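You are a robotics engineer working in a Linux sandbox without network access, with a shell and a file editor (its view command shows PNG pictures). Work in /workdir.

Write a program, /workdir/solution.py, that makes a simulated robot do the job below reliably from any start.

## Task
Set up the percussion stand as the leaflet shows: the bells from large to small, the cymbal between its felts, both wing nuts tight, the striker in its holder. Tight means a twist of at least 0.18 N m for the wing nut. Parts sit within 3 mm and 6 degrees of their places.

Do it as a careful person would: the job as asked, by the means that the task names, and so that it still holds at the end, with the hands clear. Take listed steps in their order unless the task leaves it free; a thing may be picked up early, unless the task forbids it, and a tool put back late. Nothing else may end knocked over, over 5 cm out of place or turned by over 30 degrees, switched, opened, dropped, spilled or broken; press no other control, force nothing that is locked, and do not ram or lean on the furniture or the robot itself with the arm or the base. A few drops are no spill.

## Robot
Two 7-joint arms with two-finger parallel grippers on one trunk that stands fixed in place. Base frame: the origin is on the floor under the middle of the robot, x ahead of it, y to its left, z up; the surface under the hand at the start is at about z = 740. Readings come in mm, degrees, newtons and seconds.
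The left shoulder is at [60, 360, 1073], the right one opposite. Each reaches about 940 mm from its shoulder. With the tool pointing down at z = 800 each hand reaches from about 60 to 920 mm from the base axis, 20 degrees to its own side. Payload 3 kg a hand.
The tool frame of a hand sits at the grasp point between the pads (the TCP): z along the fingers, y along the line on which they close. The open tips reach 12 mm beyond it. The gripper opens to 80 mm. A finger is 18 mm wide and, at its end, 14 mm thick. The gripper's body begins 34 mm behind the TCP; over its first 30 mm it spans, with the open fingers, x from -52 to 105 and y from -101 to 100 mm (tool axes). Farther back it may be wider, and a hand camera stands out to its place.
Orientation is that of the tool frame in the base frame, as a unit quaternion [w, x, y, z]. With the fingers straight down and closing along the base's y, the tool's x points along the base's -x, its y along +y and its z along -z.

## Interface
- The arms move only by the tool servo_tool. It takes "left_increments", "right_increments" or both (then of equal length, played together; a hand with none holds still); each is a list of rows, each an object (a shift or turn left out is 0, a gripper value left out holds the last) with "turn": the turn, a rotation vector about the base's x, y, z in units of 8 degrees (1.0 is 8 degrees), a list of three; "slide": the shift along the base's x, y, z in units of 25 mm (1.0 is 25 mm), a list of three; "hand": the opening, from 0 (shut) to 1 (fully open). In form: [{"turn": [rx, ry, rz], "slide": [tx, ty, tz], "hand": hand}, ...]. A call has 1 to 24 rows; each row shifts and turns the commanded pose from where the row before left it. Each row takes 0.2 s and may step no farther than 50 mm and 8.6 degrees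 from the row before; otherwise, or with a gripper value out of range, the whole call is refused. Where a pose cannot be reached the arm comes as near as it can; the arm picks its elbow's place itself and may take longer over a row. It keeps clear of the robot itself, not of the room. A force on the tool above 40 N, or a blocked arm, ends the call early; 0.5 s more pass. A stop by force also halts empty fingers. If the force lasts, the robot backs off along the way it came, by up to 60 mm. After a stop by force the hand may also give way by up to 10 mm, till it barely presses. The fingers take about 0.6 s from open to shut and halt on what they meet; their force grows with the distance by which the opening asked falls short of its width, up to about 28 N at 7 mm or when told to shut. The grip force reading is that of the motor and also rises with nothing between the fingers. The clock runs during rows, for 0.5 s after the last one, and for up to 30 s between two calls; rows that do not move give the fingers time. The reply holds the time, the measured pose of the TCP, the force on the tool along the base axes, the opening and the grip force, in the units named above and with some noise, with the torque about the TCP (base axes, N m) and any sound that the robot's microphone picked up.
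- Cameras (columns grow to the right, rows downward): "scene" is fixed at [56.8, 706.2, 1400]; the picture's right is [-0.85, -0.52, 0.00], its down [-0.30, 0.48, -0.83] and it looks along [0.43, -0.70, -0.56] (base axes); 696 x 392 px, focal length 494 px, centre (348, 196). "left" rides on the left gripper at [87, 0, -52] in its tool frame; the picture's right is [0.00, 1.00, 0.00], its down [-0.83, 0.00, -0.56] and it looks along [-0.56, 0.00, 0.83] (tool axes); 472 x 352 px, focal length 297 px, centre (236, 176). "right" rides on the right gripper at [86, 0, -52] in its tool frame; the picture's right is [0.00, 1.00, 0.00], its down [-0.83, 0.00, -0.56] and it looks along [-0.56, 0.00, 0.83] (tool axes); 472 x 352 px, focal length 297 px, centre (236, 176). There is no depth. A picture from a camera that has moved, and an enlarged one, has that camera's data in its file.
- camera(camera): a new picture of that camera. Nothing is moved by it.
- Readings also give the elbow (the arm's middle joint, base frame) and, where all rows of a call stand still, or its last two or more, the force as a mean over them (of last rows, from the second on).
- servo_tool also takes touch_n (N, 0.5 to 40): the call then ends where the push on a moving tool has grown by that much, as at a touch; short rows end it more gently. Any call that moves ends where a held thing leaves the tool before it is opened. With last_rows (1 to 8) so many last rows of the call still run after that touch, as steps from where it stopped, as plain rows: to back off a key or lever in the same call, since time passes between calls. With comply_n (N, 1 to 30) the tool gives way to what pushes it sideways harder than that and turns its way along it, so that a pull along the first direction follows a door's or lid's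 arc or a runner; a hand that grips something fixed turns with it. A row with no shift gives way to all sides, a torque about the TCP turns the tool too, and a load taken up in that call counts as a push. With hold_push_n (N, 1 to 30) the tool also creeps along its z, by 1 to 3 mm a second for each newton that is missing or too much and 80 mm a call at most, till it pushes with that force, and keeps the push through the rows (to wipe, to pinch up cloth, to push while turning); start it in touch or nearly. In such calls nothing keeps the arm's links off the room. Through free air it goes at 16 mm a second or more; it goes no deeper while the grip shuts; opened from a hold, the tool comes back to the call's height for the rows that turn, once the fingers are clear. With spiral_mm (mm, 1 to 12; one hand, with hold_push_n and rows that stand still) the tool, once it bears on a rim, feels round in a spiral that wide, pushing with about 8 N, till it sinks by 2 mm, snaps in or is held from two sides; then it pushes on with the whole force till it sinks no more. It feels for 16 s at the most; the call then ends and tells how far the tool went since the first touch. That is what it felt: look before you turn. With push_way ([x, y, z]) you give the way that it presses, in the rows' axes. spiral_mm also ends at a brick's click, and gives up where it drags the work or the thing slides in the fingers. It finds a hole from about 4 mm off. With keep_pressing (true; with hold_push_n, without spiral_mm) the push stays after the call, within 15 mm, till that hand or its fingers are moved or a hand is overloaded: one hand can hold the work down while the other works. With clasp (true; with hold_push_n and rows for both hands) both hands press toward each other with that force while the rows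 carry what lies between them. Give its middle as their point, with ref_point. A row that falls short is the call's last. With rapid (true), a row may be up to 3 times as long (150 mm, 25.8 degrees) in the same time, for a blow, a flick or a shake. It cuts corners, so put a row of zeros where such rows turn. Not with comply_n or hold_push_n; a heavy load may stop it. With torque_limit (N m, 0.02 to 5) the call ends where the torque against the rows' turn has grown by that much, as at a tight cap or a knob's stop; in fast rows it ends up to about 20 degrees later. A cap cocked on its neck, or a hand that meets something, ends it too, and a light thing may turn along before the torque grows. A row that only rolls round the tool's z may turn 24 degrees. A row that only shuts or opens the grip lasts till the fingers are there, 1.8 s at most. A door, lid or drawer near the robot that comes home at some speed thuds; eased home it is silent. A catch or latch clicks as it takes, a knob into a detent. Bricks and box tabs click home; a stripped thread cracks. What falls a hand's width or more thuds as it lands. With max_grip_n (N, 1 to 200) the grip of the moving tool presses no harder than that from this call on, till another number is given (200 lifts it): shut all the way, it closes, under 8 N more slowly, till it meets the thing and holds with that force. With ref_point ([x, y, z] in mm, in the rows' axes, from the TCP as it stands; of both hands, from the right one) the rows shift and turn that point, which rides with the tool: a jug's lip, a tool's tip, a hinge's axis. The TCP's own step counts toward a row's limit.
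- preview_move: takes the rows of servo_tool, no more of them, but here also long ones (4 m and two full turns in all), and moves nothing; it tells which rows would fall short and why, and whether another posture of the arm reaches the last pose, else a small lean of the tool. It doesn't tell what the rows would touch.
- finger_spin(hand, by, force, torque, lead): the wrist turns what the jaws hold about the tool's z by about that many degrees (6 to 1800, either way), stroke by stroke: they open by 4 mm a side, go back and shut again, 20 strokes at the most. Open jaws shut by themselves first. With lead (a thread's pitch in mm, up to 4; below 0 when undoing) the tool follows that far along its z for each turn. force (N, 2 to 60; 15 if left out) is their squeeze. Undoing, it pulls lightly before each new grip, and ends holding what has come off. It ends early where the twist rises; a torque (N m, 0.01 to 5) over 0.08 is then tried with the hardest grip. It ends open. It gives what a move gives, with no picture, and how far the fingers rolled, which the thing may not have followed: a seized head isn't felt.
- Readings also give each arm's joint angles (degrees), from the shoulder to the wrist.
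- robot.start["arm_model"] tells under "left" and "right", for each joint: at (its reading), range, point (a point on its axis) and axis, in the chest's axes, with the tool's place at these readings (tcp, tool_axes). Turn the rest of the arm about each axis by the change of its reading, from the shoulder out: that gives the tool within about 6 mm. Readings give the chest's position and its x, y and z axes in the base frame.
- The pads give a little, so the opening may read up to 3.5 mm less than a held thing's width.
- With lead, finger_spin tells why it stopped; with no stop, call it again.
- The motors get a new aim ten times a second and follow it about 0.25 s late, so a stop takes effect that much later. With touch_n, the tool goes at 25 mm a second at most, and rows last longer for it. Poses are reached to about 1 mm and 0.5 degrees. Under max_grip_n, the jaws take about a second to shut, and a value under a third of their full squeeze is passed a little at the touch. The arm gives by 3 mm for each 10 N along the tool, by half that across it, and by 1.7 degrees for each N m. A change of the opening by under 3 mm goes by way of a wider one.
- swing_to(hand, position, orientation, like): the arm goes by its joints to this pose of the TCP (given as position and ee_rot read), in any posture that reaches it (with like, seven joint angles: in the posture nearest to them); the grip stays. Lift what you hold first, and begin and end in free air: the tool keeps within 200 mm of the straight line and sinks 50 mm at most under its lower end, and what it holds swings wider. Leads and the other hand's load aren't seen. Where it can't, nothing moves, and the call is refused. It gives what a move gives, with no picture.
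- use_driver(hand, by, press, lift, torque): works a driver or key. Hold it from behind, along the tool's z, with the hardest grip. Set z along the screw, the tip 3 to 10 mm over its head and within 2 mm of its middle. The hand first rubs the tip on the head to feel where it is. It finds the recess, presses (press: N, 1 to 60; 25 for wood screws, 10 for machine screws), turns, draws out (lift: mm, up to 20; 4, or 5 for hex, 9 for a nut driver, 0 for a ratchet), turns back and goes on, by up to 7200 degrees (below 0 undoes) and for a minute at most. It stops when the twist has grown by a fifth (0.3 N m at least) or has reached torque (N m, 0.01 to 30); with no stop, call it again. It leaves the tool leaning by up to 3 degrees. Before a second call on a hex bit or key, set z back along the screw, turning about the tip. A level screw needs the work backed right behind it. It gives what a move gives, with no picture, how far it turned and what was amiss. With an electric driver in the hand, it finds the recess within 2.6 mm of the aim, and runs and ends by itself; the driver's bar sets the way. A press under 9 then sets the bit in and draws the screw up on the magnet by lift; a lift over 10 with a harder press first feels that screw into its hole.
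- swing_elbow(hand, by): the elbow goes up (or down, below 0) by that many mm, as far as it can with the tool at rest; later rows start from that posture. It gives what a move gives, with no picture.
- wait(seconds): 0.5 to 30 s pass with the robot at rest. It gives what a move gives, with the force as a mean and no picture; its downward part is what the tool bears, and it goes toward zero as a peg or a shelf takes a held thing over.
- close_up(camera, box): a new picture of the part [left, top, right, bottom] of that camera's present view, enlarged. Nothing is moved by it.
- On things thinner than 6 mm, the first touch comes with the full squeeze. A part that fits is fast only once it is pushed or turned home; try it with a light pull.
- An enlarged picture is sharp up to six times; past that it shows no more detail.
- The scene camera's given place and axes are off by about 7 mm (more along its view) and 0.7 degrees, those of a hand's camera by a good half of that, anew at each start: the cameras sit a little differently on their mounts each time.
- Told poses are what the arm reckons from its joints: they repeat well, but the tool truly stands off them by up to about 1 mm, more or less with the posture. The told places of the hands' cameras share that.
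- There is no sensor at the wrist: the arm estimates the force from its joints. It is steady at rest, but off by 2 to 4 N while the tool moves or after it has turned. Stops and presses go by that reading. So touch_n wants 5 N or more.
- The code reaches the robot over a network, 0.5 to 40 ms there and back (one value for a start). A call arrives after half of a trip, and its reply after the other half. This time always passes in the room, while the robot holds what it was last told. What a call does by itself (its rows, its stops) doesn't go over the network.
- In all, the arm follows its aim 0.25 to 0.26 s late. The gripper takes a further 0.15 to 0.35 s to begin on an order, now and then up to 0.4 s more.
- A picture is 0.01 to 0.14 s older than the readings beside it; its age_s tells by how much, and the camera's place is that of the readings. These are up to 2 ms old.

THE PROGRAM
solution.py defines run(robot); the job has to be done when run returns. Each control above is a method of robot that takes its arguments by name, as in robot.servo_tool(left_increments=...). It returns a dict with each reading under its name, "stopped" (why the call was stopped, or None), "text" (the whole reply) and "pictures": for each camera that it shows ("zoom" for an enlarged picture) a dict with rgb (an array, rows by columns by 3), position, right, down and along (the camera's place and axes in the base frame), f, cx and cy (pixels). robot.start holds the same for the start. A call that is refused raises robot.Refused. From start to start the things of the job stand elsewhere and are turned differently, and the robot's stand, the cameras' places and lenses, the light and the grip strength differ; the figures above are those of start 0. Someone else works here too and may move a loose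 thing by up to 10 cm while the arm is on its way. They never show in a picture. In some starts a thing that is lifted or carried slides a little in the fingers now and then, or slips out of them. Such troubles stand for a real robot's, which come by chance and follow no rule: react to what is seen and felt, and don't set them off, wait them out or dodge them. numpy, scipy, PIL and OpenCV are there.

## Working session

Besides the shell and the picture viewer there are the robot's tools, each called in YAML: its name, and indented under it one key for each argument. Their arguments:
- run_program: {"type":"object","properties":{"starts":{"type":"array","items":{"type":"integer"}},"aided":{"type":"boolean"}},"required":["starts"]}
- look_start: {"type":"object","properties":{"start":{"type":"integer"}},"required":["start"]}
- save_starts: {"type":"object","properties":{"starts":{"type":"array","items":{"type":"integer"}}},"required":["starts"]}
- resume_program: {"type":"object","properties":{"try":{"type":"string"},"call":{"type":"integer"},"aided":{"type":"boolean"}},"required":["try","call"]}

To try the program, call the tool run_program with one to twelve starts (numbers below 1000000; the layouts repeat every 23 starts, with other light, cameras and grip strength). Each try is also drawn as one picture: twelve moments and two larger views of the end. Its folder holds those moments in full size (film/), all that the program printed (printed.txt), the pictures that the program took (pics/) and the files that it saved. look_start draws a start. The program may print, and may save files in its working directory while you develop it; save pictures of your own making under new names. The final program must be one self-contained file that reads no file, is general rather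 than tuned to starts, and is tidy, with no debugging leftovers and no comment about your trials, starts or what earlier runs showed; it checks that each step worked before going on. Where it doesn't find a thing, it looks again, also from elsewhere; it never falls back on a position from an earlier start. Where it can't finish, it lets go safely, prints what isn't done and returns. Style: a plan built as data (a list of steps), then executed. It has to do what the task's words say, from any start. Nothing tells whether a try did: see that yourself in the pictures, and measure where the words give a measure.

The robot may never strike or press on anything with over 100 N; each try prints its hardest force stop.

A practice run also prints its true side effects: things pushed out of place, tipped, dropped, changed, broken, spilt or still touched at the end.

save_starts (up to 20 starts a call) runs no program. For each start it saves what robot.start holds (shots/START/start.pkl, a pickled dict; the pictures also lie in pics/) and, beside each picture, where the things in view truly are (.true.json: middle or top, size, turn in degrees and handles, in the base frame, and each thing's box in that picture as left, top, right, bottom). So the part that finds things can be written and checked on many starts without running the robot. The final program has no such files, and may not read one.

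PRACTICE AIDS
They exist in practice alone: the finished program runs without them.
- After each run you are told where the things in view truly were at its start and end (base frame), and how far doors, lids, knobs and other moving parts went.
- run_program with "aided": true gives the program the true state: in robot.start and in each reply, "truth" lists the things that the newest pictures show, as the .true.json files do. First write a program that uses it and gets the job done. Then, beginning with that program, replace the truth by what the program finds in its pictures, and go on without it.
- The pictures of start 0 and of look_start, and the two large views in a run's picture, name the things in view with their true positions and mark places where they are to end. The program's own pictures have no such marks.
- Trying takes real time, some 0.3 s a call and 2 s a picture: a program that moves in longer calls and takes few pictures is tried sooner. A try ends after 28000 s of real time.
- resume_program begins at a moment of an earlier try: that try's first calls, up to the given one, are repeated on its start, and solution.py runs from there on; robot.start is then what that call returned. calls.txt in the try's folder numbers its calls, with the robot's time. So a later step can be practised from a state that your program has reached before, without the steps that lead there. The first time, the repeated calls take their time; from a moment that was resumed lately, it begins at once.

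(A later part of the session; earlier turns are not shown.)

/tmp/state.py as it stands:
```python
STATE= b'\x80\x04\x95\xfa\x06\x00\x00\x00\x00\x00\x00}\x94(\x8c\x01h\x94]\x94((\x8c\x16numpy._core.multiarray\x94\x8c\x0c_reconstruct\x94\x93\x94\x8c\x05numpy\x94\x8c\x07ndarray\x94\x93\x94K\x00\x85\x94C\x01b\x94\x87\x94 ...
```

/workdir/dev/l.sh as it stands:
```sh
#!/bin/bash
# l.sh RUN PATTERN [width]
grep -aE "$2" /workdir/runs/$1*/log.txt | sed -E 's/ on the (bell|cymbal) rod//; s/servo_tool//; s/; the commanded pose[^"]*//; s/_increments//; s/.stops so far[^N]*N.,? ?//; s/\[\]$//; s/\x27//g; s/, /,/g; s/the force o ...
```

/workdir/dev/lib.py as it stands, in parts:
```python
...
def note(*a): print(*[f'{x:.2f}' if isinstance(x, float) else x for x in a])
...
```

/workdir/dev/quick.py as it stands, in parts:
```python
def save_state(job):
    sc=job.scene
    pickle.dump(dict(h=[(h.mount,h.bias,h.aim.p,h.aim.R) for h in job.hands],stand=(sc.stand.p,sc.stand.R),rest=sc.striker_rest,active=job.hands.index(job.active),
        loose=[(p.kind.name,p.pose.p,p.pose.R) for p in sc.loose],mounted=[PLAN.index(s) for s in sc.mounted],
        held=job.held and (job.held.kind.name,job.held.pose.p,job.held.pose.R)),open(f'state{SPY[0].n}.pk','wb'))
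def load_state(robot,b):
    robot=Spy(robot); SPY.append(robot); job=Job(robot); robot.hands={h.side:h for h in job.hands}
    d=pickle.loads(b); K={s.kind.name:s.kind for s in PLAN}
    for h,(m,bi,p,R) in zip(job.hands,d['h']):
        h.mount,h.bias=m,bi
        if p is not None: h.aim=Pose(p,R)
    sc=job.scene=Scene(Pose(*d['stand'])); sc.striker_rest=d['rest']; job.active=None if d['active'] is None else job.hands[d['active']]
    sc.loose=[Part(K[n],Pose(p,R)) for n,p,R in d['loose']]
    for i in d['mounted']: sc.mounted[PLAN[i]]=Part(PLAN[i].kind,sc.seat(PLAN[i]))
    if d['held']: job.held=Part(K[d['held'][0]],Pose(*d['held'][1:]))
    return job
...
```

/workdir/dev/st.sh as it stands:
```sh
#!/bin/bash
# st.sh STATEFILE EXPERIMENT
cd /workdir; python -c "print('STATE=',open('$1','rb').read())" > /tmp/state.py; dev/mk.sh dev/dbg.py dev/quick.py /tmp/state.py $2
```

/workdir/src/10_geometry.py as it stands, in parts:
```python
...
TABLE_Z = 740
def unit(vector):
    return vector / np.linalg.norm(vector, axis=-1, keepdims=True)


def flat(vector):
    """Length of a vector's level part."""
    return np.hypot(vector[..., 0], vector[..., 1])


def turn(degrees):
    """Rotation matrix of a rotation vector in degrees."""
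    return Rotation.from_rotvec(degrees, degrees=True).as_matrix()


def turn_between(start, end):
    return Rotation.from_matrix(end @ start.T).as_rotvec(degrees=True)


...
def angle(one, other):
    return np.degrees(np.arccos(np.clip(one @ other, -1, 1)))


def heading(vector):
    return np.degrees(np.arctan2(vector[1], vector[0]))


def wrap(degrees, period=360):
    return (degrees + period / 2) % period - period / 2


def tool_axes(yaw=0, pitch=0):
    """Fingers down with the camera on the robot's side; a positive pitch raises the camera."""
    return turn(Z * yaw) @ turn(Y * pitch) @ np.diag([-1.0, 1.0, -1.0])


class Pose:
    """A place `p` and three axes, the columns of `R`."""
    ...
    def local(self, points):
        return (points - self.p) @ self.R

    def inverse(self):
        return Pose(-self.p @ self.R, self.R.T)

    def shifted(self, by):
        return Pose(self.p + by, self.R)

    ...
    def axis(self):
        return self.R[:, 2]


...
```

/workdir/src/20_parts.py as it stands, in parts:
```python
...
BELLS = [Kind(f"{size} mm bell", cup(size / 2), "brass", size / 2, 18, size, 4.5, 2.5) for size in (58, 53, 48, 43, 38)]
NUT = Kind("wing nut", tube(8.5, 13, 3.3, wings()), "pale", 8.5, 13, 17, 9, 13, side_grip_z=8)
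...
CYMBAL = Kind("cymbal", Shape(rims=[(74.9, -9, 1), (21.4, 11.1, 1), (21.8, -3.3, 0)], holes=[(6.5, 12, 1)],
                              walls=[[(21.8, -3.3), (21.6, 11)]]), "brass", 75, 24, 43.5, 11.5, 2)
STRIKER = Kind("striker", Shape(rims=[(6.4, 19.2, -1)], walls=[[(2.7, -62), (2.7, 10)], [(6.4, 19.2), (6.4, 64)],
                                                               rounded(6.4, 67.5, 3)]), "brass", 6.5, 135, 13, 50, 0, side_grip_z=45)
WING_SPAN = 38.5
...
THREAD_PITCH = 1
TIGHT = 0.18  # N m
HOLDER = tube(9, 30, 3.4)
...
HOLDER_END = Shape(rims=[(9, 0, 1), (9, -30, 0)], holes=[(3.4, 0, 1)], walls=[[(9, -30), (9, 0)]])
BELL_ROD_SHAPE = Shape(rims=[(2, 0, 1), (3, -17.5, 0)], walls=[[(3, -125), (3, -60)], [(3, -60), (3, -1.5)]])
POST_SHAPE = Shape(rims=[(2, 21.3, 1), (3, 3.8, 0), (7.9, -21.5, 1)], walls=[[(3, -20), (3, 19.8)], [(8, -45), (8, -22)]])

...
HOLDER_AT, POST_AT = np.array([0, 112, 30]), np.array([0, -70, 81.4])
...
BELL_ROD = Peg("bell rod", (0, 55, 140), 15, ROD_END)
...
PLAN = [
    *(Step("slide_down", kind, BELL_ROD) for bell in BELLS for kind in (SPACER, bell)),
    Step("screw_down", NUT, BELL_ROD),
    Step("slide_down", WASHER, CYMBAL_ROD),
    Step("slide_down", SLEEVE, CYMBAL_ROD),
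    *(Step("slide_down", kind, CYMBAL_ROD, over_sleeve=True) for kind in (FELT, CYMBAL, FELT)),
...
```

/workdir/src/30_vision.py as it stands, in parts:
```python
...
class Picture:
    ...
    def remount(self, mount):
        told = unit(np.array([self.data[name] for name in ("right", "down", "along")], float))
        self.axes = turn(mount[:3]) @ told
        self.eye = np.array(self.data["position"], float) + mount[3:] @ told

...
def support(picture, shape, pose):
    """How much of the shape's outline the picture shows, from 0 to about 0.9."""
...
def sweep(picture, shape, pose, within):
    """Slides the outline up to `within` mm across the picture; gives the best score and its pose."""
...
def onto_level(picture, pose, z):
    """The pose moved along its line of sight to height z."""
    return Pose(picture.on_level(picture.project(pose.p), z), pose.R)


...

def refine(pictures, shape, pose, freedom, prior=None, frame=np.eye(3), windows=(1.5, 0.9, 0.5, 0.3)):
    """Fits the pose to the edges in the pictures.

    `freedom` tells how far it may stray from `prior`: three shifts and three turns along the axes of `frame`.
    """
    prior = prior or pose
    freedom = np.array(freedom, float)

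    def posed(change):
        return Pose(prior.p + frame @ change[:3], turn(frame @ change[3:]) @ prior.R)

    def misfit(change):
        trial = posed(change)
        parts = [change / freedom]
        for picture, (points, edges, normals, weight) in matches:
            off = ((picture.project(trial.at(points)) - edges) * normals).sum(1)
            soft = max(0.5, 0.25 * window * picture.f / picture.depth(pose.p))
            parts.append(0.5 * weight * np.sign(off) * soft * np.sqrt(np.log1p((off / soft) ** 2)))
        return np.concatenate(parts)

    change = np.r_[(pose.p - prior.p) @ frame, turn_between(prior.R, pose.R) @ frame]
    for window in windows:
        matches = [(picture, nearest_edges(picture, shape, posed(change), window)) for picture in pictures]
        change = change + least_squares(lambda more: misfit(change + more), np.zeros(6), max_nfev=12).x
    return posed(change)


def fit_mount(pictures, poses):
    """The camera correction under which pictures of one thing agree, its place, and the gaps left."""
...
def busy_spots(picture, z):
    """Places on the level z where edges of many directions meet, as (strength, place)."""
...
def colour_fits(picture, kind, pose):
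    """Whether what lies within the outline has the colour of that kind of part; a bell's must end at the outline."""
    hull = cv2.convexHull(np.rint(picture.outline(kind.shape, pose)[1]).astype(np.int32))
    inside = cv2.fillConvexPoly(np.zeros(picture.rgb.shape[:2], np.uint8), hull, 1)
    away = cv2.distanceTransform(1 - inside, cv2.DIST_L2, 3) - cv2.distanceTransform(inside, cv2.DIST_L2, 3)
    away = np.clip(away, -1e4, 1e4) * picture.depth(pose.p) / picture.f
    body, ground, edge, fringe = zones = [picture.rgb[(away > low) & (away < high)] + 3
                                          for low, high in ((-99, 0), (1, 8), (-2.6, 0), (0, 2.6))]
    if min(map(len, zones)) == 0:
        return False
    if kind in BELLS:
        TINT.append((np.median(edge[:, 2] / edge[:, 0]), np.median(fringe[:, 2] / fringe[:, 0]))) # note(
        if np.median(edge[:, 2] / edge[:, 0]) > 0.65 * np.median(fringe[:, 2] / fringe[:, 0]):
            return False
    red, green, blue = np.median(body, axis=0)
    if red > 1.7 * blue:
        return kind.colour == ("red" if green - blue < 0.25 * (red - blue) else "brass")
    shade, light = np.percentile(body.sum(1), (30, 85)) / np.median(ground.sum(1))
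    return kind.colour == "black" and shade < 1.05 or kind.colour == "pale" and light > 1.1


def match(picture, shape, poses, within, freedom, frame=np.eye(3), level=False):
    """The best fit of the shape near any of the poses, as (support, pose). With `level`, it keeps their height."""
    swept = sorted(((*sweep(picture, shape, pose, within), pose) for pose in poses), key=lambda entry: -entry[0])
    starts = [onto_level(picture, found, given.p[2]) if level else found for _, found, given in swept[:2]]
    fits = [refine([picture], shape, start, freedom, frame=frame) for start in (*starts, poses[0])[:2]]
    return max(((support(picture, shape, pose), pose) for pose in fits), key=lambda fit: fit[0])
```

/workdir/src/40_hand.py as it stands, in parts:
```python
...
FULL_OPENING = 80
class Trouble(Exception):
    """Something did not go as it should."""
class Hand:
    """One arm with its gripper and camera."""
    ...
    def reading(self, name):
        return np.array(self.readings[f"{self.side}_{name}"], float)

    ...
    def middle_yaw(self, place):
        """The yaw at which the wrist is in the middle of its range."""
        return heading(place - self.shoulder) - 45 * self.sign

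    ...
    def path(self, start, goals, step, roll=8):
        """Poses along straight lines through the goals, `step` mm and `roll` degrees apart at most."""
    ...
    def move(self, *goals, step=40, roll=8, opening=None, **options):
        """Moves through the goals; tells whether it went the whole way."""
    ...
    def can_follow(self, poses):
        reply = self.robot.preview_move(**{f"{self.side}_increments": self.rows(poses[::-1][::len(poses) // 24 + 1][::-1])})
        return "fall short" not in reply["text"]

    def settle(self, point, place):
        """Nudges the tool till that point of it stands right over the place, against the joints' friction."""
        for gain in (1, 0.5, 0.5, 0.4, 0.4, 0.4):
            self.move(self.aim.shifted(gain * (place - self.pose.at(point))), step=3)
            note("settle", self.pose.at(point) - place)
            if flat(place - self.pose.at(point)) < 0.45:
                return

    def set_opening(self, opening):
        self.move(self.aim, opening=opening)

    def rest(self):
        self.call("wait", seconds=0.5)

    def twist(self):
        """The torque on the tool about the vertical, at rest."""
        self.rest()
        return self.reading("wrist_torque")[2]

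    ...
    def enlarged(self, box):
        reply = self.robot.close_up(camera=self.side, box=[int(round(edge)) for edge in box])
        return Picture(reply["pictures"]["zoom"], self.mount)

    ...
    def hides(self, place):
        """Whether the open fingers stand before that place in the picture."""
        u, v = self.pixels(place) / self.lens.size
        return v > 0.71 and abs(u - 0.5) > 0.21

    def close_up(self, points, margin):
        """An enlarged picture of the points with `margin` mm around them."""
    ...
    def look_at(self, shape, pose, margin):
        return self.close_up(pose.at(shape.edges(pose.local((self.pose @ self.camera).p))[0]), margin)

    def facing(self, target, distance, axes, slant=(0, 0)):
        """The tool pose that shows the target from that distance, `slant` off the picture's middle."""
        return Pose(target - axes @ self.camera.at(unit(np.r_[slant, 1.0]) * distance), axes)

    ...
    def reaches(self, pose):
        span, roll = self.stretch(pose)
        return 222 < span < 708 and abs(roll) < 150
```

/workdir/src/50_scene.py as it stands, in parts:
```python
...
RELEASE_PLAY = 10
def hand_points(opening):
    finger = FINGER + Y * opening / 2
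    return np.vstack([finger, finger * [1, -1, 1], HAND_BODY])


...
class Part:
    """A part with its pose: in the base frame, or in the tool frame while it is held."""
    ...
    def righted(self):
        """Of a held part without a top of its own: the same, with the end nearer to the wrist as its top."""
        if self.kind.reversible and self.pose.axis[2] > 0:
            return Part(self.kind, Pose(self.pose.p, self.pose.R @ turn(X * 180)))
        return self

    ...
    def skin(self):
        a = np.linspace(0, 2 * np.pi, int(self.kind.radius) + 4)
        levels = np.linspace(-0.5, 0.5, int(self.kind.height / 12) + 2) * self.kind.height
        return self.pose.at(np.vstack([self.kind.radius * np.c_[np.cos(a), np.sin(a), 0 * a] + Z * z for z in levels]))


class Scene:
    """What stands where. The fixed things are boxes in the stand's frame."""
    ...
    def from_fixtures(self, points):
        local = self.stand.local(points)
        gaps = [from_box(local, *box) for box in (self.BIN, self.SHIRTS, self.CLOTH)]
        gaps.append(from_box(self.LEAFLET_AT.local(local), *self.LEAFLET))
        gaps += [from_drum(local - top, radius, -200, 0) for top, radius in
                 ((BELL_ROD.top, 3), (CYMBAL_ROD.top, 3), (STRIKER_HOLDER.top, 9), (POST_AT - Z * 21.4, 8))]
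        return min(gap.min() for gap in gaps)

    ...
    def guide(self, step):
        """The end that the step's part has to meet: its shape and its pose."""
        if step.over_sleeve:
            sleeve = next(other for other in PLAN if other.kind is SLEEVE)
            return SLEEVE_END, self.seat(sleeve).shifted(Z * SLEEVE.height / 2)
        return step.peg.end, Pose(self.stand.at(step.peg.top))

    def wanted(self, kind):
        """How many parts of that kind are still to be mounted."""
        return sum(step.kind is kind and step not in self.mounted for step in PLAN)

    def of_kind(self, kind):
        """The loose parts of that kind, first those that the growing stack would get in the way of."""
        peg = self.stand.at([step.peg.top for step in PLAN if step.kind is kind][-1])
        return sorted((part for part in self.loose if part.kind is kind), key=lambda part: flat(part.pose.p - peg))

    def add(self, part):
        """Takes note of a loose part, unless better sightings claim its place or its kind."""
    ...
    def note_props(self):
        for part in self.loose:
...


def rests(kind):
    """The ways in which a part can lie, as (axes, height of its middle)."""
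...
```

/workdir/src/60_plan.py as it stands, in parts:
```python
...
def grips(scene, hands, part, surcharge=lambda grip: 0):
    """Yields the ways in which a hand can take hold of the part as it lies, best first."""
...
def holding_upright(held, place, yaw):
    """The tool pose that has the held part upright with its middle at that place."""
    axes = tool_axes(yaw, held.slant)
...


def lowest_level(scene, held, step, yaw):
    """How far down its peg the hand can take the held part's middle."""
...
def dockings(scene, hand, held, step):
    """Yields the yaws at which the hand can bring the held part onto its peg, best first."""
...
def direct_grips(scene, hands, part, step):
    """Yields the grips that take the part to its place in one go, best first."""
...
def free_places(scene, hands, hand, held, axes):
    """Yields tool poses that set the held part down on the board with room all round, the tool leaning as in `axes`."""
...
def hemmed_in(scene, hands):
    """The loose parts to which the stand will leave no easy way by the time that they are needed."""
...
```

```bash
cd /workdir && python - <<'E'
p='src/30_vision.py'; s=open(p).read()
a=s.index("    if kind in BELLS:\n        TINT"); b=s.index("    red, green, blue = np.median(body")
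s=s[:a]+'''    if kind in BELLS and np.median(edge[:, 2] / edge[:, 0]) > 0.6 * np.median(fringe[:, 2] / fringe[:, 0]):
        return False
'''+s[b:]
open(p,'w').write(s)
E
rm src/70_job.py; cat > src/70_mover.py <<'E'
# ---------------------------------------------------------------- getting about


class Mover:
    """Moves one hand at a time over the scene."""

    def __init__(self, robot):
        readings = dict(robot.start)
        self.robot = robot
        self.left, self.right = (Hand(robot, side, readings) for side in ("left", "right"))
        self.hand = None  # the hand at work
        self.held = None
        self.scene = None

    @property
    def hands(self):
        """Both hands, the one at work first."""
        return [self.right, self.left] if self.hand is self.right else [self.left, self.right]

    @property
    def ceiling(self):
        """The height above which nothing of the kit stands."""
        mounted = self.scene.mounted if self.scene else ()
        return TABLE_Z + (180 if any(step.kind is NUT for step in mounted) else 168)

    def use(self, hand):
        """Puts that hand to work, and parks the other."""
        if self.hand is not hand:
            self.hand = self.right if hand is self.left else self.left
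            self.park()
            self.hand = hand

    def park(self):
        hand = self.hand
        self.travel(Pose(hand.shoulder + [350, 190 * hand.sign, 30], tool_axes(25 * hand.sign)))

    def route(self, goal):
        """Up, across and down to the goal, over everything that stands on the board."""
        hand = self.hand
        bulk = np.vstack([hand_points(hand.opening), *([self.held.skin()] if self.held else [])])
        hang = max(-(bulk @ pose.R[2]).min() for pose in [hand.aim, *hand.path(hand.aim, [goal], 100, 15)])
        ends = [Pose([*pose.p[:2], max(pose.p[2], self.ceiling + hang)], pose.R) for pose in (hand.aim, goal)]
        return [*ends, goal]

    def travel(self, goal, opening=None):
        hand = self.hand
        up, *onward = self.route(goal)
        if opening is not None and up.p[2] > hand.aim.p[2] + 1:
            self.glide(up, step=45)
        self.glide(up, *onward, step=30 if self.held else 45, opening=opening)
        off = np.linalg.norm(hand.pose.p - goal.p)
        if off > 2.5 or np.linalg.norm(turn_between(hand.pose.R, goal.R)) > 0.7:
            note("resync", hand.pose.p - goal.p, turn_between(hand.pose.R, goal.R))
            hand.aim = hand.pose
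            if off > 6:
                raise Trouble("the arm fell short")
            self.glide(goal)

    def glide(self, *goals, **options):
        """A move on which nothing should be met."""
        if not self.hand.move(*goals, **options):
            raise Trouble(f"a move ended early ({self.hand.readings['stopped']})")

    def can_travel(self, goal):
        return self.hand.can_follow(self.hand.path(self.hand.aim, self.route(goal), 90, 25))

    def viewpoint(self, hand, target, distance, axes, slant=(0, -0.15)):
        """A pose in free air that shows the target from at least that distance, or None."""
        for away in range(distance, distance + 200, 10):
            tool = hand.facing(target, away, axes, slant)
            points = tool.at(hand_points(FULL_OPENING))
            if points[:, 2].min() > self.ceiling and (not self.scene or self.scene.from_fixtures(points) > 25):
                return tool if hand.reaches(tool) else None
        return None

    def look(self, hands, target, distance, attitudes, opening=FULL_OPENING):
        """Turns a camera on the target in the first (yaw, pitch) that a hand reaches; tells whether one does."""
        for hand, attitude in itertools.product(hands, attitudes):
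            tool = self.viewpoint(hand, target, distance, tool_axes(*attitude))
            if tool:
                self.use(hand)
                self.travel(tool, opening)
                hand.rest()
                return True
        return False

    def overlook(self, hands, target, yaw=0):
        return self.look(hands, target, 420, [(yaw, pitch) for pitch in (26, 18, 10, 2, -6)])

    def look_closely(self, target, yaw, opening=FULL_OPENING):
        outward = heading(target - self.hand.shoulder)
        if not self.look(self.hands, target, 150, [(yaw, 0), (yaw, 20), (outward, 0), (outward, -15)], opening):
            raise Trouble("no hand gets a view")

E
cat > src/80_finder.py <<'E'
# ---------------------------------------------------------------- finding things

CALIBRATION_VIEWS = [  # yaw, pitch, and where in the picture the mark is to be
    (0, 15, (0, -0.1)), (-20, 30, (-0.5, -0.35)), (-60, 5, (0.5, -0.35)), (-75, 0, (-0.3, 0)), (-35, -12, (0, 0.2)),
    (0, -12, (0, -0.4)), (15, 28, (0.5, 0.1)), (45, 0, (-0.5, 0.1)), (35, 15, (0.3, -0.4)), (0, 0, (0, 0))]
SEARCH_VIEWS = [(620, 180), (520, 330), (520, 0), (720, 330), (450, -150)]  # in the base frame
SURVEY_VIEWS = [  # x and y in the stand's frame, and yaw
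    (-70, 130, 0), (-70, -180, 0), (-20, -60, 35), (-20, 60, -35), (20, 240, 20), (-100, -420, -20), (-170, -20, 0)]
GLIMPSED, SEEN, SURE = 0.28, 0.42, 0.52  # grades of support
UPRIGHT = (0.05, 0.05, 0.05)


class Finder(Mover):
    """Finds the stand and the parts with the hands' cameras."""

    def spots(self, z):
        """Places in the hand's view where something small may be, the most striking first."""
        hand, found, places = self.hand, [], []
        for corner in itertools.product((0, 0.45), (0, 0.3)):
            found += busy_spots(hand.enlarged([*corner * hand.lens.size, *np.add(corner, 0.55) * hand.lens.size]), z)
        for _, place in sorted(found, key=lambda spot: -spot[0]):
            if all(flat(place - other) > 12 for other in places) and not hand.hides(place):
                places.append(place)
        return places

    def find_stand(self):
        """Finds the holder with the two rods in line with it; gives the stand's rough pose."""
        hand, z = self.left, TABLE_Z + 38
        for x, y in SEARCH_VIEWS:
            if not self.overlook([hand], np.array([x, y, z])):
                continue
            whole = hand.picture()
            swept = [sweep(whole, HOLDER, Pose(place), 15) for place in self.spots(z)]
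            for _, guess in sorted(swept, key=lambda entry: -entry[0])[:12]:
                seen, holder = match(hand.look_at(HOLDER, guess, 15), HOLDER, [guess], 12, (9, 9, 20, 0.5, 0.5, 0.1))
                stands = [Pose(holder.p - axes @ HOLDER_AT, axes) for axes in turn(np.outer(np.arange(0, 360, 0.5), Z))]
                rods = [support(whole, POST, Pose(stand.at(POST_AT))) + support(whole, LONG_ROD, Pose(stand.at(BELL_ROD.top)))
                        for stand in stands if seen > SURE]
                note("stand", seen, holder.p, max(rods, default=0))
                if max(rods, default=0) > 0.6:
                    return stands[np.argmax(rods)]
        raise Trouble("the stand is not to be seen")

    def calibrate(self, hand, shape, place):
        """Finds how the camera sits on the hand from views of one mark; gives the mark's place."""
        self.use(hand)
        pictures = []
        for yaw, pitch, (right, down) in CALIBRATION_VIEWS:
            axes = tool_axes((yaw + 10) * hand.sign + heading(place - hand.shoulder), pitch)
            tool = self.viewpoint(hand, place, 140, axes, (right * hand.sign, down))
            if tool:
                self.travel(tool)
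                hand.rest()
                pictures.append(hand.look_at(shape, Pose(place), 16))
        for within in (22, 4, 2, 2):
            fits = [(picture, *match(picture, shape, [Pose(place)], within, (20, 20, 20, *UPRIGHT))) for picture in pictures]
            good = [(picture, pose) for picture, seen, pose in fits if seen > SEEN]
            if len(good) < 5:
                raise Trouble("too few views show the stand")
            hand.mount, place, gaps = fit_mount(*zip(*good))
            note("mount", hand.side, hand.mount, place, gaps, np.array([fit[1] for fit in fits]))
            for picture in pictures:
                picture.remount(hand.mount)
        if np.median(gaps) > 0.8:
            raise Trouble("the views of the stand disagree")
        return place

    def locate_stand(self):
        """Measures the stand's pose as the left hand sees it, and calibrates both cameras on the stand."""
        self.scene = None
        rough = self.find_stand()
        self.scene = Scene(rough)
        both = self.left.close_up(rough.at([HOLDER_AT, POST_AT]), 35)
        holder = self.calibrate(self.left, HOLDER, rough.at(HOLDER_AT))
        both.remount(self.left.mount)
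        ends = [match(both, shape, [Pose(holder + rough.R @ (at - HOLDER_AT))], 6, (9, 9, 0.1, *UPRIGHT), level=True)[1].p
                for shape, at in ((HOLDER, HOLDER_AT), (POST, POST_AT))]
        axes = turn(Z * (heading(ends[0] - ends[1]) - 90))
        self.scene = Scene(Pose(holder - axes @ HOLDER_AT, axes))
        post = self.scene.stand.at(POST_AT)
        self.right.bias = self.calibrate(self.right, POST, post) - post
        note("stand at", self.scene.stand.p, heading(axes[:, 0]), self.right.bias, ends[0] - holder, ends[1] - post)
        if np.linalg.norm(self.right.bias) > 7:
            raise Trouble("the hands disagree on where the stand is")

    def fit_resting(self, picture, kind, place, ways, within):
        """The part as it best fits the picture, resting in one of those ways near the place."""
        ground = self.scene.ground(place) + self.hand.bias[2]
        poses = [onto_level(picture, Pose(place, axes), ground + height) for axes, height in ways]
        tilt = 3 if kind is STRIKER else 0.1
        seen, pose = match(picture, kind.shape, poses, within, (9, 9, 1, tilt, tilt, 9), level=True)
        step_up = self.scene.ground(pose.p - self.hand.bias) - self.scene.ground(place)
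        if seen > GLIMPSED and step_up:
            pose = refine([picture], kind.shape, onto_level(picture, pose, pose.p[2] + step_up), (9, 9, 1, tilt, tilt, 9))
            seen = support(picture, kind.shape, pose)
        return Part(kind, pose, seen if seen > GLIMPSED and colour_fits(picture, kind, pose) else 0)

    def identify(self, whole, place):
        """The part that best fits what lies at a spot."""
        near = self.hand.close_up(place, 42)
        kinds = dict.fromkeys(step.kind for step in PLAN if step not in self.scene.mounted)
        fits = [self.fit_resting(near if kind.shape.reach < 40 else whole, kind, place, rests(kind), 8 + kind.shape.reach)
                for kind in kinds if kind.shape.reach < 40 or not self.all_found([kind])]
        note("spot", place.round(), [(part.kind.name, round(part.support, 2)) for part in fits if part.support > 0.35])
        return max(fits, key=lambda part: part.support)

    def all_found(self, kinds):
        return all(sum(part.support > SURE for part in self.scene.of_kind(kind)) == self.scene.wanted(kind) for kind in kinds)

    def survey(self, kinds):
        """Looks over the table, from one side after another, till the parts of those kinds are found."""
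        scene, views = self.scene, list(SURVEY_VIEWS)
        if scene.stand.local(self.hand.pose.p)[1] < -25:
            views[:2] = views[1::-1]
        for x, y, yaw in views:
            target = scene.stand.at([x, y, 0])
            if self.all_found(kinds) or not self.overlook(sorted(self.hands, key=lambda hand: -hand.sign * y), target, yaw):
                continue
            whole = self.hand.picture()
            for place in self.spots(target[2] + 10):
                if not self.all_found(kinds) and flat(place - target) < 300 and not scene.explains(place, whole.eye):
                    part = self.identify(whole, place)
                    if part.support > SEEN:
                        scene.add(part)
        note("survey", [(part.kind.name, round(part.support, 2), part.pose.p.round().tolist(), round(angle(part.pose.axis, Z))) for part in scene.loose if part.kind in kinds])

    def recheck(self, part, within):
        """Measures the loose part again from where the hand is; gives how far it is from where it was thought to be."""
        kind, before = part.kind, part.pose
        picture = self.hand.look_at(kind.shape, before, within)
        axes, height = min(rests(kind), key=lambda way: np.linalg.norm(way[0] - before.R))
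        yaws = (0, -8, 8) if kind is NUT or part.lies else (0,)
        now = self.fit_resting(picture, kind, before.p, [(turn(Z * yaw) @ axes, height) for yaw in yaws], within)
        note("recheck", kind.name, now.support, now.pose.p, now.pose.p - before.p, now.pose.axis)
        if now.support < SEEN:
            self.scene.loose.remove(part)
            raise Trouble(f"the {kind.name} is no longer where it was")
        part.pose = now.pose
        return now.pose.p - before.p

    def sight_guide(self, step):
        """Measures the end that the step's part has to meet, and brings the hand's bias up to date by it."""
        hand = self.hand
        shape, pose = self.scene.guide(step)
        pose = pose.shifted(hand.bias)
        picture = hand.look_at(shape, pose, 6)
        steep = unit(picture.eye - pose.p)[2] > 0.4
        freedom = (1, 1, 0.1, *UPRIGHT) if steep else (0.2, 1, 0.7, *UPRIGHT)
        seen, found = match(picture, shape, [pose], 4, freedom, turn(Z * heading(pose.p - picture.eye)), steep)
        note("guide", step, seen, found.p, found.p - pose.p)
        if seen < GLIMPSED:
            raise Trouble(f"the {step.peg.name} is not where it was")
        hand.bias = hand.bias + (found.p - pose.p) * [1, 1, 0]

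    def find_on_peg(self, step):
        """The step's part where it sits on its peg, or None."""
        kind, fits = step.kind, []
        first_yaw = self.hand.yaw(self.hand.aim)
        for yaw in (first_yaw, 40, -40):
            self.look_closely(self.scene.seat(step).p, yaw)
            seat, entry = self.scene.seat(step).p + self.hand.bias, self.scene.entry(step) + self.hand.bias
            picture = self.hand.close_up([seat, entry], kind.shape.reach + 4)
            turns = [axes for axes, _ in rests(kind) if axes[2, 2] > 0.9]
            poses = [Pose(seat + Z * up, axes) for up in np.arange(0, entry[2] - seat[2] + 1) for axes in turns]
            starts = [max(some, key=lambda pose: support(picture, kind.shape, pose)) for some in (poses[:len(turns)], poses)]
            fits += [match(picture, kind.shape, [start], 2, (0.7, 0.7, 2, 2, 2, 9)) for start in starts]
            note("inspect", step, [(round(seen, 2), pose.p - seat, round(angle(pose.axis, Z), 1)) for seen, pose in fits[-2:]])
            seen, pose = max(fits, key=lambda fit: fit[0])
            if seen > SEEN:
                break
        return Part(kind, pose, seen) if seen > GLIMPSED else None

E
cat > src/90_job.py <<'E'
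# ---------------------------------------------------------------- the job

ATTEMPTS = 6
MOST_STROKES = 30


class Job(Finder):
    """Carries out the steps of the plan."""

    grip = None  # the last grip taken

    # ---- taking and holding

    def holds(self):
        return self.held is not None and -4 < self.hand.opening - self.held.width < 2.5

    def level(self):
        """The height of the held part's middle."""
        return self.hand.pose.at(self.held.pose.p)[2]

    def choose(self, options):
        """The first of the grips to which its arm gets, with that hand put to work; or None."""
        for grip in itertools.islice(options, 30):
            self.use(grip.hand)
            if self.can_travel(grip.tool):
                return grip
        return None

    def close_on(self, grip):
        """Comes down from just above the grip and shuts the fingers."""
        hand, name = self.hand, grip.part.kind.name
        note("take", name, hand.side, grip.tool.p, hand.yaw(grip.tool), angle(grip.tool.axis, -Z), grip.opening)
        if not any(hand.move(grip.tool, step=5, touch_n=8) for _ in range(2)) and hand.pose.p[2] > grip.tool.p[2] + 2:
            raise Trouble(f"the hand met something beside the {name}")
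        hand.set_opening(0)
        self.grip, self.held = grip, Part(grip.part.kind, hand.pose.inverse() @ grip.part.pose).righted()
        if not self.holds():
            self.held = None
            hand.set_opening(grip.opening)
            raise Trouble(f"the fingers missed the {name}")

    def pick_up(self, part, options):
        """Looks at the part, grips it in the best of the ways that `options` yields, and lifts it."""
        grip = self.choose(options(part))
        if grip:
            self.look_closely(part.pose.p, self.hand.yaw(grip.tool), grip.opening)
            self.recheck(part, 14)
            grip = self.choose(options(part))
        if grip is None:
            raise Trouble(f"no hand gets at the {part.kind.name}")
        self.travel(grip.tool.shifted(Z * 45), grip.opening)
        if (self.hand.pose @ self.hand.camera).p[2] > part.pose.p[2] + 30:
            grip.tool = grip.tool.shifted(self.recheck(part, 6))
        self.scene.loose.remove(part)
        self.close_on(grip)
        self.glide(self.hand.aim.shifted(40 * (part.pose.axis if part.pose.axis[2] > 0.99 else Z)), step=10)
        self.measure_held()

    def measure_held(self):
        """Measures how the part sits between the fingers."""
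        hand, kind, tool = self.hand, self.held.kind, self.hand.pose
        if not self.holds():
            raise Trouble(f"the {kind.name} has left the fingers")
        picture = hand.look_at(kind.shape, tool @ self.held.pose, 7)
        pace = min(8, 150 / kind.shape.reach)
        poses = [tool @ Pose(0 * X, turn(Y * pace * count)) @ self.held.pose for count in range(-4, 5)]
        freedom = (6, 3, 6, 1, 8, 4 if kind is NUT or abs(self.held.slant) > 15 else 0.1)
        seen, pose = match(picture, kind.shape, poses, 9, freedom, tool.R)
        if kind.shape.reach > 20 and kind is not NUT:
            mouth = hand.close_up(pose.at(Z * kind.mouth), 22 if kind is CYMBAL else 8)
            pose = refine([picture, mouth], kind.shape, pose, freedom, tool.R, (0.8, 0.4, 0.3))
        note("held", kind.name, seen, (tool.inverse() @ pose).p, (tool.inverse() @ pose).p - self.held.pose.p, np.degrees((tool.inverse() @ pose).axis[:2]), hand.opening)
        if seen < GLIMPSED:
            raise Trouble(f"the {kind.name} sits askew in the fingers")
        self.held = Part(kind, tool.inverse() @ pose).righted()

    def let_go(self):
        self.hand.set_opening(self.held.width + RELEASE_PLAY)
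        self.held = None

    def set_down(self):
        """Puts the held part on a free place of the board: upright if it can, else as it lay."""
        hand, held = self.hand, self.held
        attitudes = [holding_upright(held, Z, 0).R] if abs(held.slant) < 75 and held.kind is not STRIKER else []
        for axes in (*attitudes, self.grip.tool.R):
            tool = next(filter(self.can_travel, itertools.islice(free_places(self.scene, self.hands, hand, held, axes), 30)), None)
            if tool:
                note("set down", held.kind.name, tool.at(held.pose.p), angle(tool.axis, -Z), (tool @ held.pose).axis)
                self.travel(tool.shifted(Z * 20))
                self.push_down(tool.at(held.pose.p)[2])
                part = Part(held.kind, hand.pose @ held.pose)
                self.let_go()
                self.scene.loose.append(part)
                return
        raise Trouble(f"there is no room to set the {held.kind.name} down")

    def move_aside(self, part):
        if part in self.scene.loose:
            self.pick_up(part, lambda part: grips(self.scene, self.hands, part))
            self.set_down()

    def fetch(self, step):
        """Takes up a part for the step, by way of a better place if no hand can bring it straight to its peg."""

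        def options(part):
            return direct_grips(self.scene, self.hands, part, step)

        if len(self.scene.of_kind(step.kind)) < self.scene.wanted(step.kind):
            self.survey([step.kind])
        for _ in range(3):
            parts = self.scene.of_kind(step.kind)
            if not parts:
                raise Trouble(f"no {step.kind.name} is to be seen")
            if self.choose(options(parts[0])):
                return self.pick_up(parts[0], options)
            self.move_aside(parts[0])
        raise Trouble(f"no grip brings the {step.kind.name} to its place")

    # ---- mounting

    def line_up(self, step):
        """Brings the held part's mouth just over the end that it has to meet."""
        hand, kind = self.hand, step.kind
        poised = self.scene.stand.at(step.peg.top) + hand.bias + Z * (14 + 1.2 * min(kind.radius, 30) + kind.height / 2)
        yaw = next((yaw for yaw in dockings(self.scene, hand, self.held, step)
                    if self.can_travel(holding_upright(self.held, poised, yaw))), None)
        if yaw is None:
            raise Trouble(f"the {kind.name} cannot be brought to its place as it is held")
        self.travel(holding_upright(self.held, poised, yaw))
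        hand.rest()
        if kind is not CYMBAL:
            self.sight_guide(step)
        self.measure_held()
        top = self.scene.guide(step)[1].p + hand.bias
        self.glide(holding_upright(self.held, np.r_[top[:2], poised[2] - 5], yaw),
                   holding_upright(self.held, top + Z * (7 - kind.mouth), yaw), step=8)
        hand.settle(self.held.pose.at(Z * kind.mouth), top + Z * 2.5)

    def push_down(self, height):
        """Lowers the held part's middle to that height, or till it meets something; gives the mm that are left."""
        left = self.level() - height
        while left > 1:
            whole_way = self.hand.move(self.hand.aim.shifted(-Z * left), step=3, touch_n=7)
            if not self.holds():
                raise Trouble(f"the {self.held.kind.name} has left the fingers")
            before, left = left, self.level() - height
            note("push", (self.hand.pose @ self.held.pose).p, left, self.hand.reading("ft_force"))
            if whole_way or before - left < 1:
                break
        return left

    def feel_in(self):
        """Dabs the part on what it has caught on, farther and farther round, till it sinks."""
        start, caught = self.hand.aim, self.level()
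        for count in range(1, 32):
            spot = start.shifted(turn(Z * 137.5 * count) @ X * (0.3 + 0.45 * np.sqrt(count)) + Z)
            self.glide(Pose([*self.hand.aim.p[:2], spot.p[2]], spot.R), spot, spot, spot.shifted(-Z * 3.8), step=2.5)
            note("feel", self.hand.pose.p - start.p, self.level() - caught, self.hand.reading("ft_force"))
            if self.level() < caught - 1.7:
                return
        raise Trouble(f"the {self.held.kind.name} does not go on")

    def work_down(self, height):
        """Works the held part down its peg to that height."""
        for _ in range(5):
            if self.push_down(height) < 2.5:
                return
            self.feel_in()
        raise Trouble(f"the {self.held.kind.name} jams")

    def slide_down(self, step):
        lowest = lowest_level(self.scene, self.held, step, self.hand.yaw(self.hand.aim))
        self.work_down(lowest + self.hand.bias[2] + 0.5)
        self.let_go()

    def screw_down(self, step):
        """Runs the held nut down by half turns, with a new hold for each, till it is tight."""
        hand = self.hand
        top, seat = self.scene.guide(step)[1].p + hand.bias, self.scene.seat(step).p + hand.bias
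        self.work_down(top[2] - 1.5)
        nut, level, self.held = self.held, self.level(), None
        last = hand.middle_yaw(top) - 90
        yaw = last + 45 - wrap(heading((hand.aim @ nut.pose).R[:, 0]) - hand.yaw(hand.aim) + 45, 180)
        for _ in range(MOST_STROKES):
            level = max(level - THREAD_PITCH * (hand.yaw(hand.aim) - yaw) / 360, seat[2])
            ran_free = hand.move(holding_upright(nut, np.r_[top[:2], level - 1], yaw), torque_limit=2.5 * TIGHT)
            strain = 0 if ran_free else hand.twist()
            hand.set_opening(WING_SPAN + 12)
            if ran_free:
                nut, yaw = Part(NUT, Pose(Z * NUT.grip_z, tool_axes())), last
                self.glide(holding_upright(nut, np.r_[top[:2], level], last + 180))
            elif strain - hand.twist() > 2 * TIGHT:
                note("tight", strain - hand.reading("wrist_torque")[2], level - seat[2], _)
                return
            hand.set_opening(0)
            if hand.opening < NUT.grip_width - 4:
                raise Trouble("the wing nut is not between the fingers")
        hand.set_opening(WING_SPAN + 12)
        raise Trouble("the wing nut does not get tight")

    def mount(self, step, stuck):
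        """Brings the held part onto its peg, or takes hold of the one that is stuck there, and takes it home."""
        if stuck:
            grip = self.choose(grips(self.scene, self.hands[:1], stuck))
            if grip is None:
                raise Trouble(f"no hand gets at the {step.kind.name}")
            self.travel(grip.tool.shifted(Z * 30), grip.opening)
            self.close_on(grip)
        else:
            self.line_up(step)
        getattr(self, step.action)(step)

    # ---- seeing it through

    def attempt(self, action, *arguments):
        """Tells whether the action worked; if not, frees the hand."""
        try:
            action(*arguments)
            return True
        except (Trouble, self.robot.Refused) as trouble:
            print(f"Setback: {trouble}.")
            note("SETBACK", trouble)
        self.hand.rest()
        if self.holds() and action != self.set_down:
            self.attempt(self.set_down)
        if not self.holds():
            self.held = None
        return False

    def persist(self, action, *arguments):
        if not any(self.attempt(action, *arguments) for _ in range(ATTEMPTS)):
            raise Trouble("it failed again and again")

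    def prepare(self):
        self.persist(self.locate_stand)
        self.persist(self.survey, {step.kind for step in PLAN})
        self.scene.note_props()
        for part in hemmed_in(self.scene, self.hands):
            self.attempt(self.move_aside, part)

    def carry_out(self, step):
        found = None
        for _ in range(ATTEMPTS):
            if found is None:
                self.persist(self.fetch, step)
            worked = self.attempt(self.mount, step, found)
            found = self.find_on_peg(step)
            off = found and found.pose.p - self.hand.bias - self.scene.seat(step).p
            if found and np.linalg.norm(off) < 3 and (worked or step.kind is not NUT):
                return self.scene.mount(step)
        raise Trouble(f"the {step.kind.name} does not come to its place")

    def withdraw(self):
        for hand in self.hands:
            self.hand = hand
            self.attempt(self.park)


def run(robot):
    job = Job(robot)
    try:
        job.prepare()
        for step in PLAN:
            note("STEP", step)
            job.carry_out(step)
    except (Trouble, robot.Refused) as trouble:
        print(f"Stopped: {trouble}.")
    job.withdraw()
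    for step in PLAN[len(job.scene.mounted) if job.scene else 0:]:
        print(f"Not done: {step}.")
E
sed -i 's/BELL_ROD_SHAPE/LONG_ROD/; s/POST_SHAPE/POST/' src/20_parts.py
python - <<'E'
p='/workdir/src/30_vision.py'; s=open(p).read()
s=s.replace("def refine(pictures, shape, pose, freedom, prior=None, frame","def refine(pictures, shape, pose, freedom, frame")
s=s.replace("may stray from `prior`:","may stray:").replace("    prior = prior or pose\n","").replace("Pose(prior.p + frame @ change[:3], turn(frame @ change[3:]) @ prior.R)","Pose(pose.p + frame @ change[:3], turn(frame @ change[3:]) @ pose.R)")
s=s.replace("    change = np.r_[(pose.p - prior.p) @ frame, turn_between(prior.R, pose.R) @ frame]\n","    change = np.zeros(6)\n")
s=s.replace('''    fits = [refine([picture], shape, start, freedom, frame=frame) for start in (*starts, poses[0])[:2]]
''','''    fits = [refine([picture], shape, start, freedom, frame) for start in (*starts, poses[0])[:2]] if swept[0][0] > 0.2 else starts
''')
open(p,'w').write(s)
p='/workdir/src/90_job.py'; s=open(p).read()
s=s.replace('''            if self.choose(options(parts[0])):
                return''','''            if self.choose(options(parts[0])):
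                if step.kind is CYMBAL:  # once it is held, it hides the sleeve
                    self.look_closely(self.scene.guide(step)[1].p, 0)
                    self.sight_guide(step)
                return''')
open(p,'w').write(s)
p='/workdir/dev/quick.py'; s=open(p).read()
s=s.replace("job.hands]","(job.left,job.right)]").replace("rest=sc.striker_rest,active=job.hands.index(job.active)","props=sc.props,active=int(job.hand is job.right)").replace("zip(job.hands,","zip((job.left,job.right),")
s=s.replace("sc.striker_rest=d['rest']; job.active=None if d['active'] is None else job.hands[d['active']]","sc.props=d.get('props',[]); job.hand=None if d['active'] is None else (job.left,job.right)[d['active']]")
open(p,'w').write(s)
E
cat > dev/e8.py <<'E'
@quiet
def run(robot):
    job=load_state(robot,STATE); job.scene.note_props()
    for step in PLAN[len(job.scene.mounted):]:
        note('STEP',step,_time.process_time()); job.carry_out(step); save_state(job)
    job.withdraw()
E
dev/st.sh runs/017_start0/state48.pk dev/e8.py; tail -1 runs/017_start0/calls.txt
```

```text
463 1035.6 s close_up
```

resume_program:
  try: "017_start0"
  call: 463

```text
start 0: the program ran to its end; ended at 1708 s after 466 calls; force stops 0; side effects: none; picture: runs/018_start0/film.png
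truly, at the start (base frame, mm): bell spacer middle [304.0, 109.0, 750.0], turned 144.0 degrees; cup bell middle [465.0, 285.0, 757.0], turned 90.0 degrees; bell spacer middle [537.0, 194.0, 758.0], turned 141.0 degrees; cup bell middle [370.0, 195.0, 757.0], turned 90.0 degrees; bell spacer middle [459.0, 44.0, 758.0], turned 170.0 degrees; cup bell middle [560.0, 285.0, 757.0], turned 90.0 degrees; bell spacer middle [426.0, -109.0, 758.0], turned -95.0 degrees; cup bell middle [370.0, 285.0, 757.0], turned 90.0 degrees; bell spacer middle [389.0, -116.0, 758.0], turned -102.0 degrees; cup bell middle [478.0, 205.0, 757.0], turned 86.0 degrees; seat washer middle [440.0, -170.0, 754.0], turned 90.0 degrees; cymbal sleeve middle [462.0, -266.0, 760.0], turned -64.0 degrees; cymbal felt middle [365.0, -175.0, 754.0], turned 90.0 degrees; china cymbal middle [560.0, -202.0, 760.0], turned 90.0 degrees; cymbal felt middle [376.0, -247.0, 754.0], turned -32.0 degrees; bell striker middle [614.0, 217.0, 820.0], turned 90.0 degrees
truly, at the end (base frame, mm): cup bell middle [541.0, 96.0, 776.0], turned -17.0 degrees; cup bell middle [541.0, 96.0, 798.0], turned 65.0 degrees; cup bell middle [540.0, 96.0, 821.0], turned -58.0 degrees; cup bell middle [541.0, 96.0, 843.0], turned -87.0 degrees; cup bell middle [540.0, 96.0, 866.0], turned -11.0 degrees; cymbal sleeve middle [539.0, -29.0, 824.0], turned -39.0 degrees; china cymbal middle [539.0, -29.0, 814.0], turned 91.0 degrees; cymbal felt middle [539.0, -29.0, 831.0], turned -59.0 degrees; bell striker middle [539.0, 154.0, 830.0], turned 80.0 degrees; wing nut middle [539.0, -29.0, 848.0], turned -176.0 degrees; wing nut middle [541.0, 96.0, 885.0], turned -8.0 degrees; band t-shirt middle [446.0, 470.0, 771.0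], its own corners (two of the hem, then the upper outer ends) [[546.0, 416.0, 746.0], [445.0, 526.0, 745.0], [447.0, 515.0, 762.0], [481.0, 388.0, 745.0]], the middle of its top edge [376.0, 495.0, 751.0], 21% lying open; shirt basket middle [450.0, 480.0, 770.0], turned -90.0 degrees; white fader cap middle [590.0, -652.0, 747.0], turned -115.0 degrees; band t-shirt middle [667.0, -437.0, 770.0], its own corners (two of the hem, then the upper outer ends) [[561.0, -396.0, 743.0], [661.0, -503.0, 741.0], [670.0, -478.0, 741.0], [632.0, -356.0, 741.0]], the middle of its top edge [746.0, -449.0, 744.0], 19% lying open; blue mixer knob middle [645.0, -652.0, 749.0], turned -103.0 degrees
Setback: the wing nut does not get tight.
Setback: the wing nut does not get tight.
```

```bash
cd /workdir && dev/l.sh 018 '^#.*(STEP|held|guide|push|inspect|CRASH|take|tight|resync|SETB|set down|recheck)' 400 | head -40;  dev/l.sh 018 torque_limit | tail -3
```

```text
# 2 STEP wing nut 0.67
# 8 recheck wing nut 0.67 [455.58 144.3  755.08] [ 0.58  1.3  -0.21] [-0.  0.  1.]
# 11 recheck wing nut 0.64 [454.24 143.8  755.08] [-1.33 -0.5  -0.  ] [-0.  0.  1.]
# 11 take wing nut left [454.24 143.8  764.08] -40.22 0.00 54.50
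# 15 held wing nut 0.64 [ 0.28 -0.26  8.59] [-0.46  0.23  0.07] [0.3  0.27] 38.10
# 19 guide wing nut 0.64 [539.92 -28.32 851.59] [1.22 0.55 0.  ]
# 20 held wing nut 0.62 [ 0.51 -0.13  8.57] [ 0.24  0.14 -0.02] [0.08 0.27] 38.10
# 24 push [539.67 -28.21 850.93] 0.84 [ 1.7 -0.6 -0.8]
# 162 SETBACK the wing nut does not get tight
# 167 inspect wing nut [(0.59,array([-0.82,-0.2 ,-0.49]),0.4),(0.59,array([-0.66,-0.06,-0.05]),0.5)]
# 169 take wing nut left [539.16 -28.5  853.9 ] -8.47 0.41 54.50
# 320 SETBACK the wing nut does not get tight
# 323 resync [-0.61 -0.06 -0.1 ] [-0.02 -0.11  1.05]
# 326 inspect wing nut [(0.57,array([-1.02, 0.06,-0.6 ]),0.3),(0.57,array([-1.02, 0.06,-0.6 ]),0.3)]
# 328 take wing nut left [538.86 -28.23 853.79] 15.37 0.30 33
# 384 tight 0.40 0.00 10
# 386 resync [ 0.15  0.1  -0.2 ] [-0.11  0.03  0.83]
# 389 inspect wing nut [(0.57,array([-0.81, 0.05,-1.3 ]),0.7),(0.57,array([-0.81, 0.05,-1.3 ]),0.7)]
# 389 STEP striker on the holder 7.96
# 394 recheck striker 0.72 [613.42 218.18 820.09] [-1.58  0.18  0.09] [-0.03  0.03  1.  ]
# 397 recheck striker 0.73 [614.06 217.83 820.08] [ 0.64 -0.35 -0.01] [-0.02  0.03  1.  ]
# 397 take striker left [612.5  219.5  870.03] -5.03 2.62 29
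# 402 held striker 0.83 [-1.67  0.09 52.8 ] [-1.73  0.28  2.62] [0.03 0.31] 12.40
# 406 guide striker on the holder 0.77 [541.92 154.09 793.89] [0.57 0.42 0.  ]
# 408 held striker 0.76 [ 1.56  0.08 50.99] [ 3.23 -0.01 -1.81] [-3.35  0.12] 12.40
# 411 push [542.02 153.88 859.91] 28.02 [-1.  -0.4 -0.6]
# 412 push [542.02 153.78 859.91] 28.02 [0.1 0.8 0.6]
# 417 push [540.42 154.08 831.51] -0.38 [ 1.2  0.6 -0.9]
# 422 inspect striker on the holder [(0.36,array([-0.2 ,-0.18,-0.26]),1.4),(0.34,array([-0.16,-0.15, 1.07]),1.3)]
# 425 inspect striker on the holder [(0.46,array([-3.06, 0.39,-1.52]),2.2),(0.46,array([-3.06, 0.39,-1.52]),2.2)]
# 427 take striker left [537.17 155.38 879.83] -10.01 2.19 29
# 434 inspect striker on the holder [(0.37,array([-1.9 , 1.02,-1.15]),0.2),(0.34,array([-0.05, 0.61, 5.08]),0.3)]
# 437 inspect striker on the holder [(0.36,array([-2.6 , 1.03,-1.35]),1.7),(0.36,array([-2.6 , 1.03,-1.35]),1.7)]
# 440 inspect striker on the holder [(0.38,array([-2.9 ,-0.22,-1.91]),1.1),(0.25,array([-1.34,-1.46,20.79]),0.8)]
# 442 take striker left [538.12 153.6  879.47] -50.00 1.08 29
# 449 inspect striker on the holder [(0.51,array([-3.02, 0.51,-1.85]),2.1),(0.51,array([-3.02, 0.51,-1.85]),2.1)]
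# 451 take striker left [537.24 155.28 879.51] -10.01 2.06 29
# 458 inspect striker on the holder [(0.39,array([-0.15, 0.37,-0.53]),1.7),(0.35,array([-0.16, 0.5 , 5.71]),1.4)]
# 461 inspect striker on the holder [(0.3,array([-1.52, 1.17,-0.34]),0.9),(0.3,array([-1.52, 1.17,-0.34]),0.9)]
# 464 inspect striker on the holder [(0.33,array([-1.07,-2.48, 0.82]),1.0),(0.33,array([-1.07,-2.48, 0.82]),1.0)]
371  {left: 19,torque_limit: 0.44999999999999996} t=1595.9 p=[539.9,-28.5,854.5] o=16.2 g=28.2 F=[-0.7,-0.7,-0.4] T=[-0.02,-0.01,0.37] J=[21,30,18,112,-14,39,21] [stopped in row 2 (left hand): the torque grew by the amount asked
376  {left: 19,torque_limit: 0.44999999999999996} t=1601.4 p=[539.9,-28.5,854.5] o=16.2 g=27.8 F=[-1.9,-0.2,0.3] T=[0.0,-0.01,0.24] J=[21,30,18,112,-14,39,20] [stopped in row 2 (left hand): the torque grew by the amount asked
381  {left: 19,torque_limit: 0.44999999999999996} t=1607.0 p=[539.8,-28.7,854.7] o=16.2 g=28.1 F=[-0.7,1.1,2.2] T=[0.01,-0.17,0.29] J=[21,30,18,112,-14,39,19] [stopped in row 2 (left hand): the torque grew by the amount asked
```

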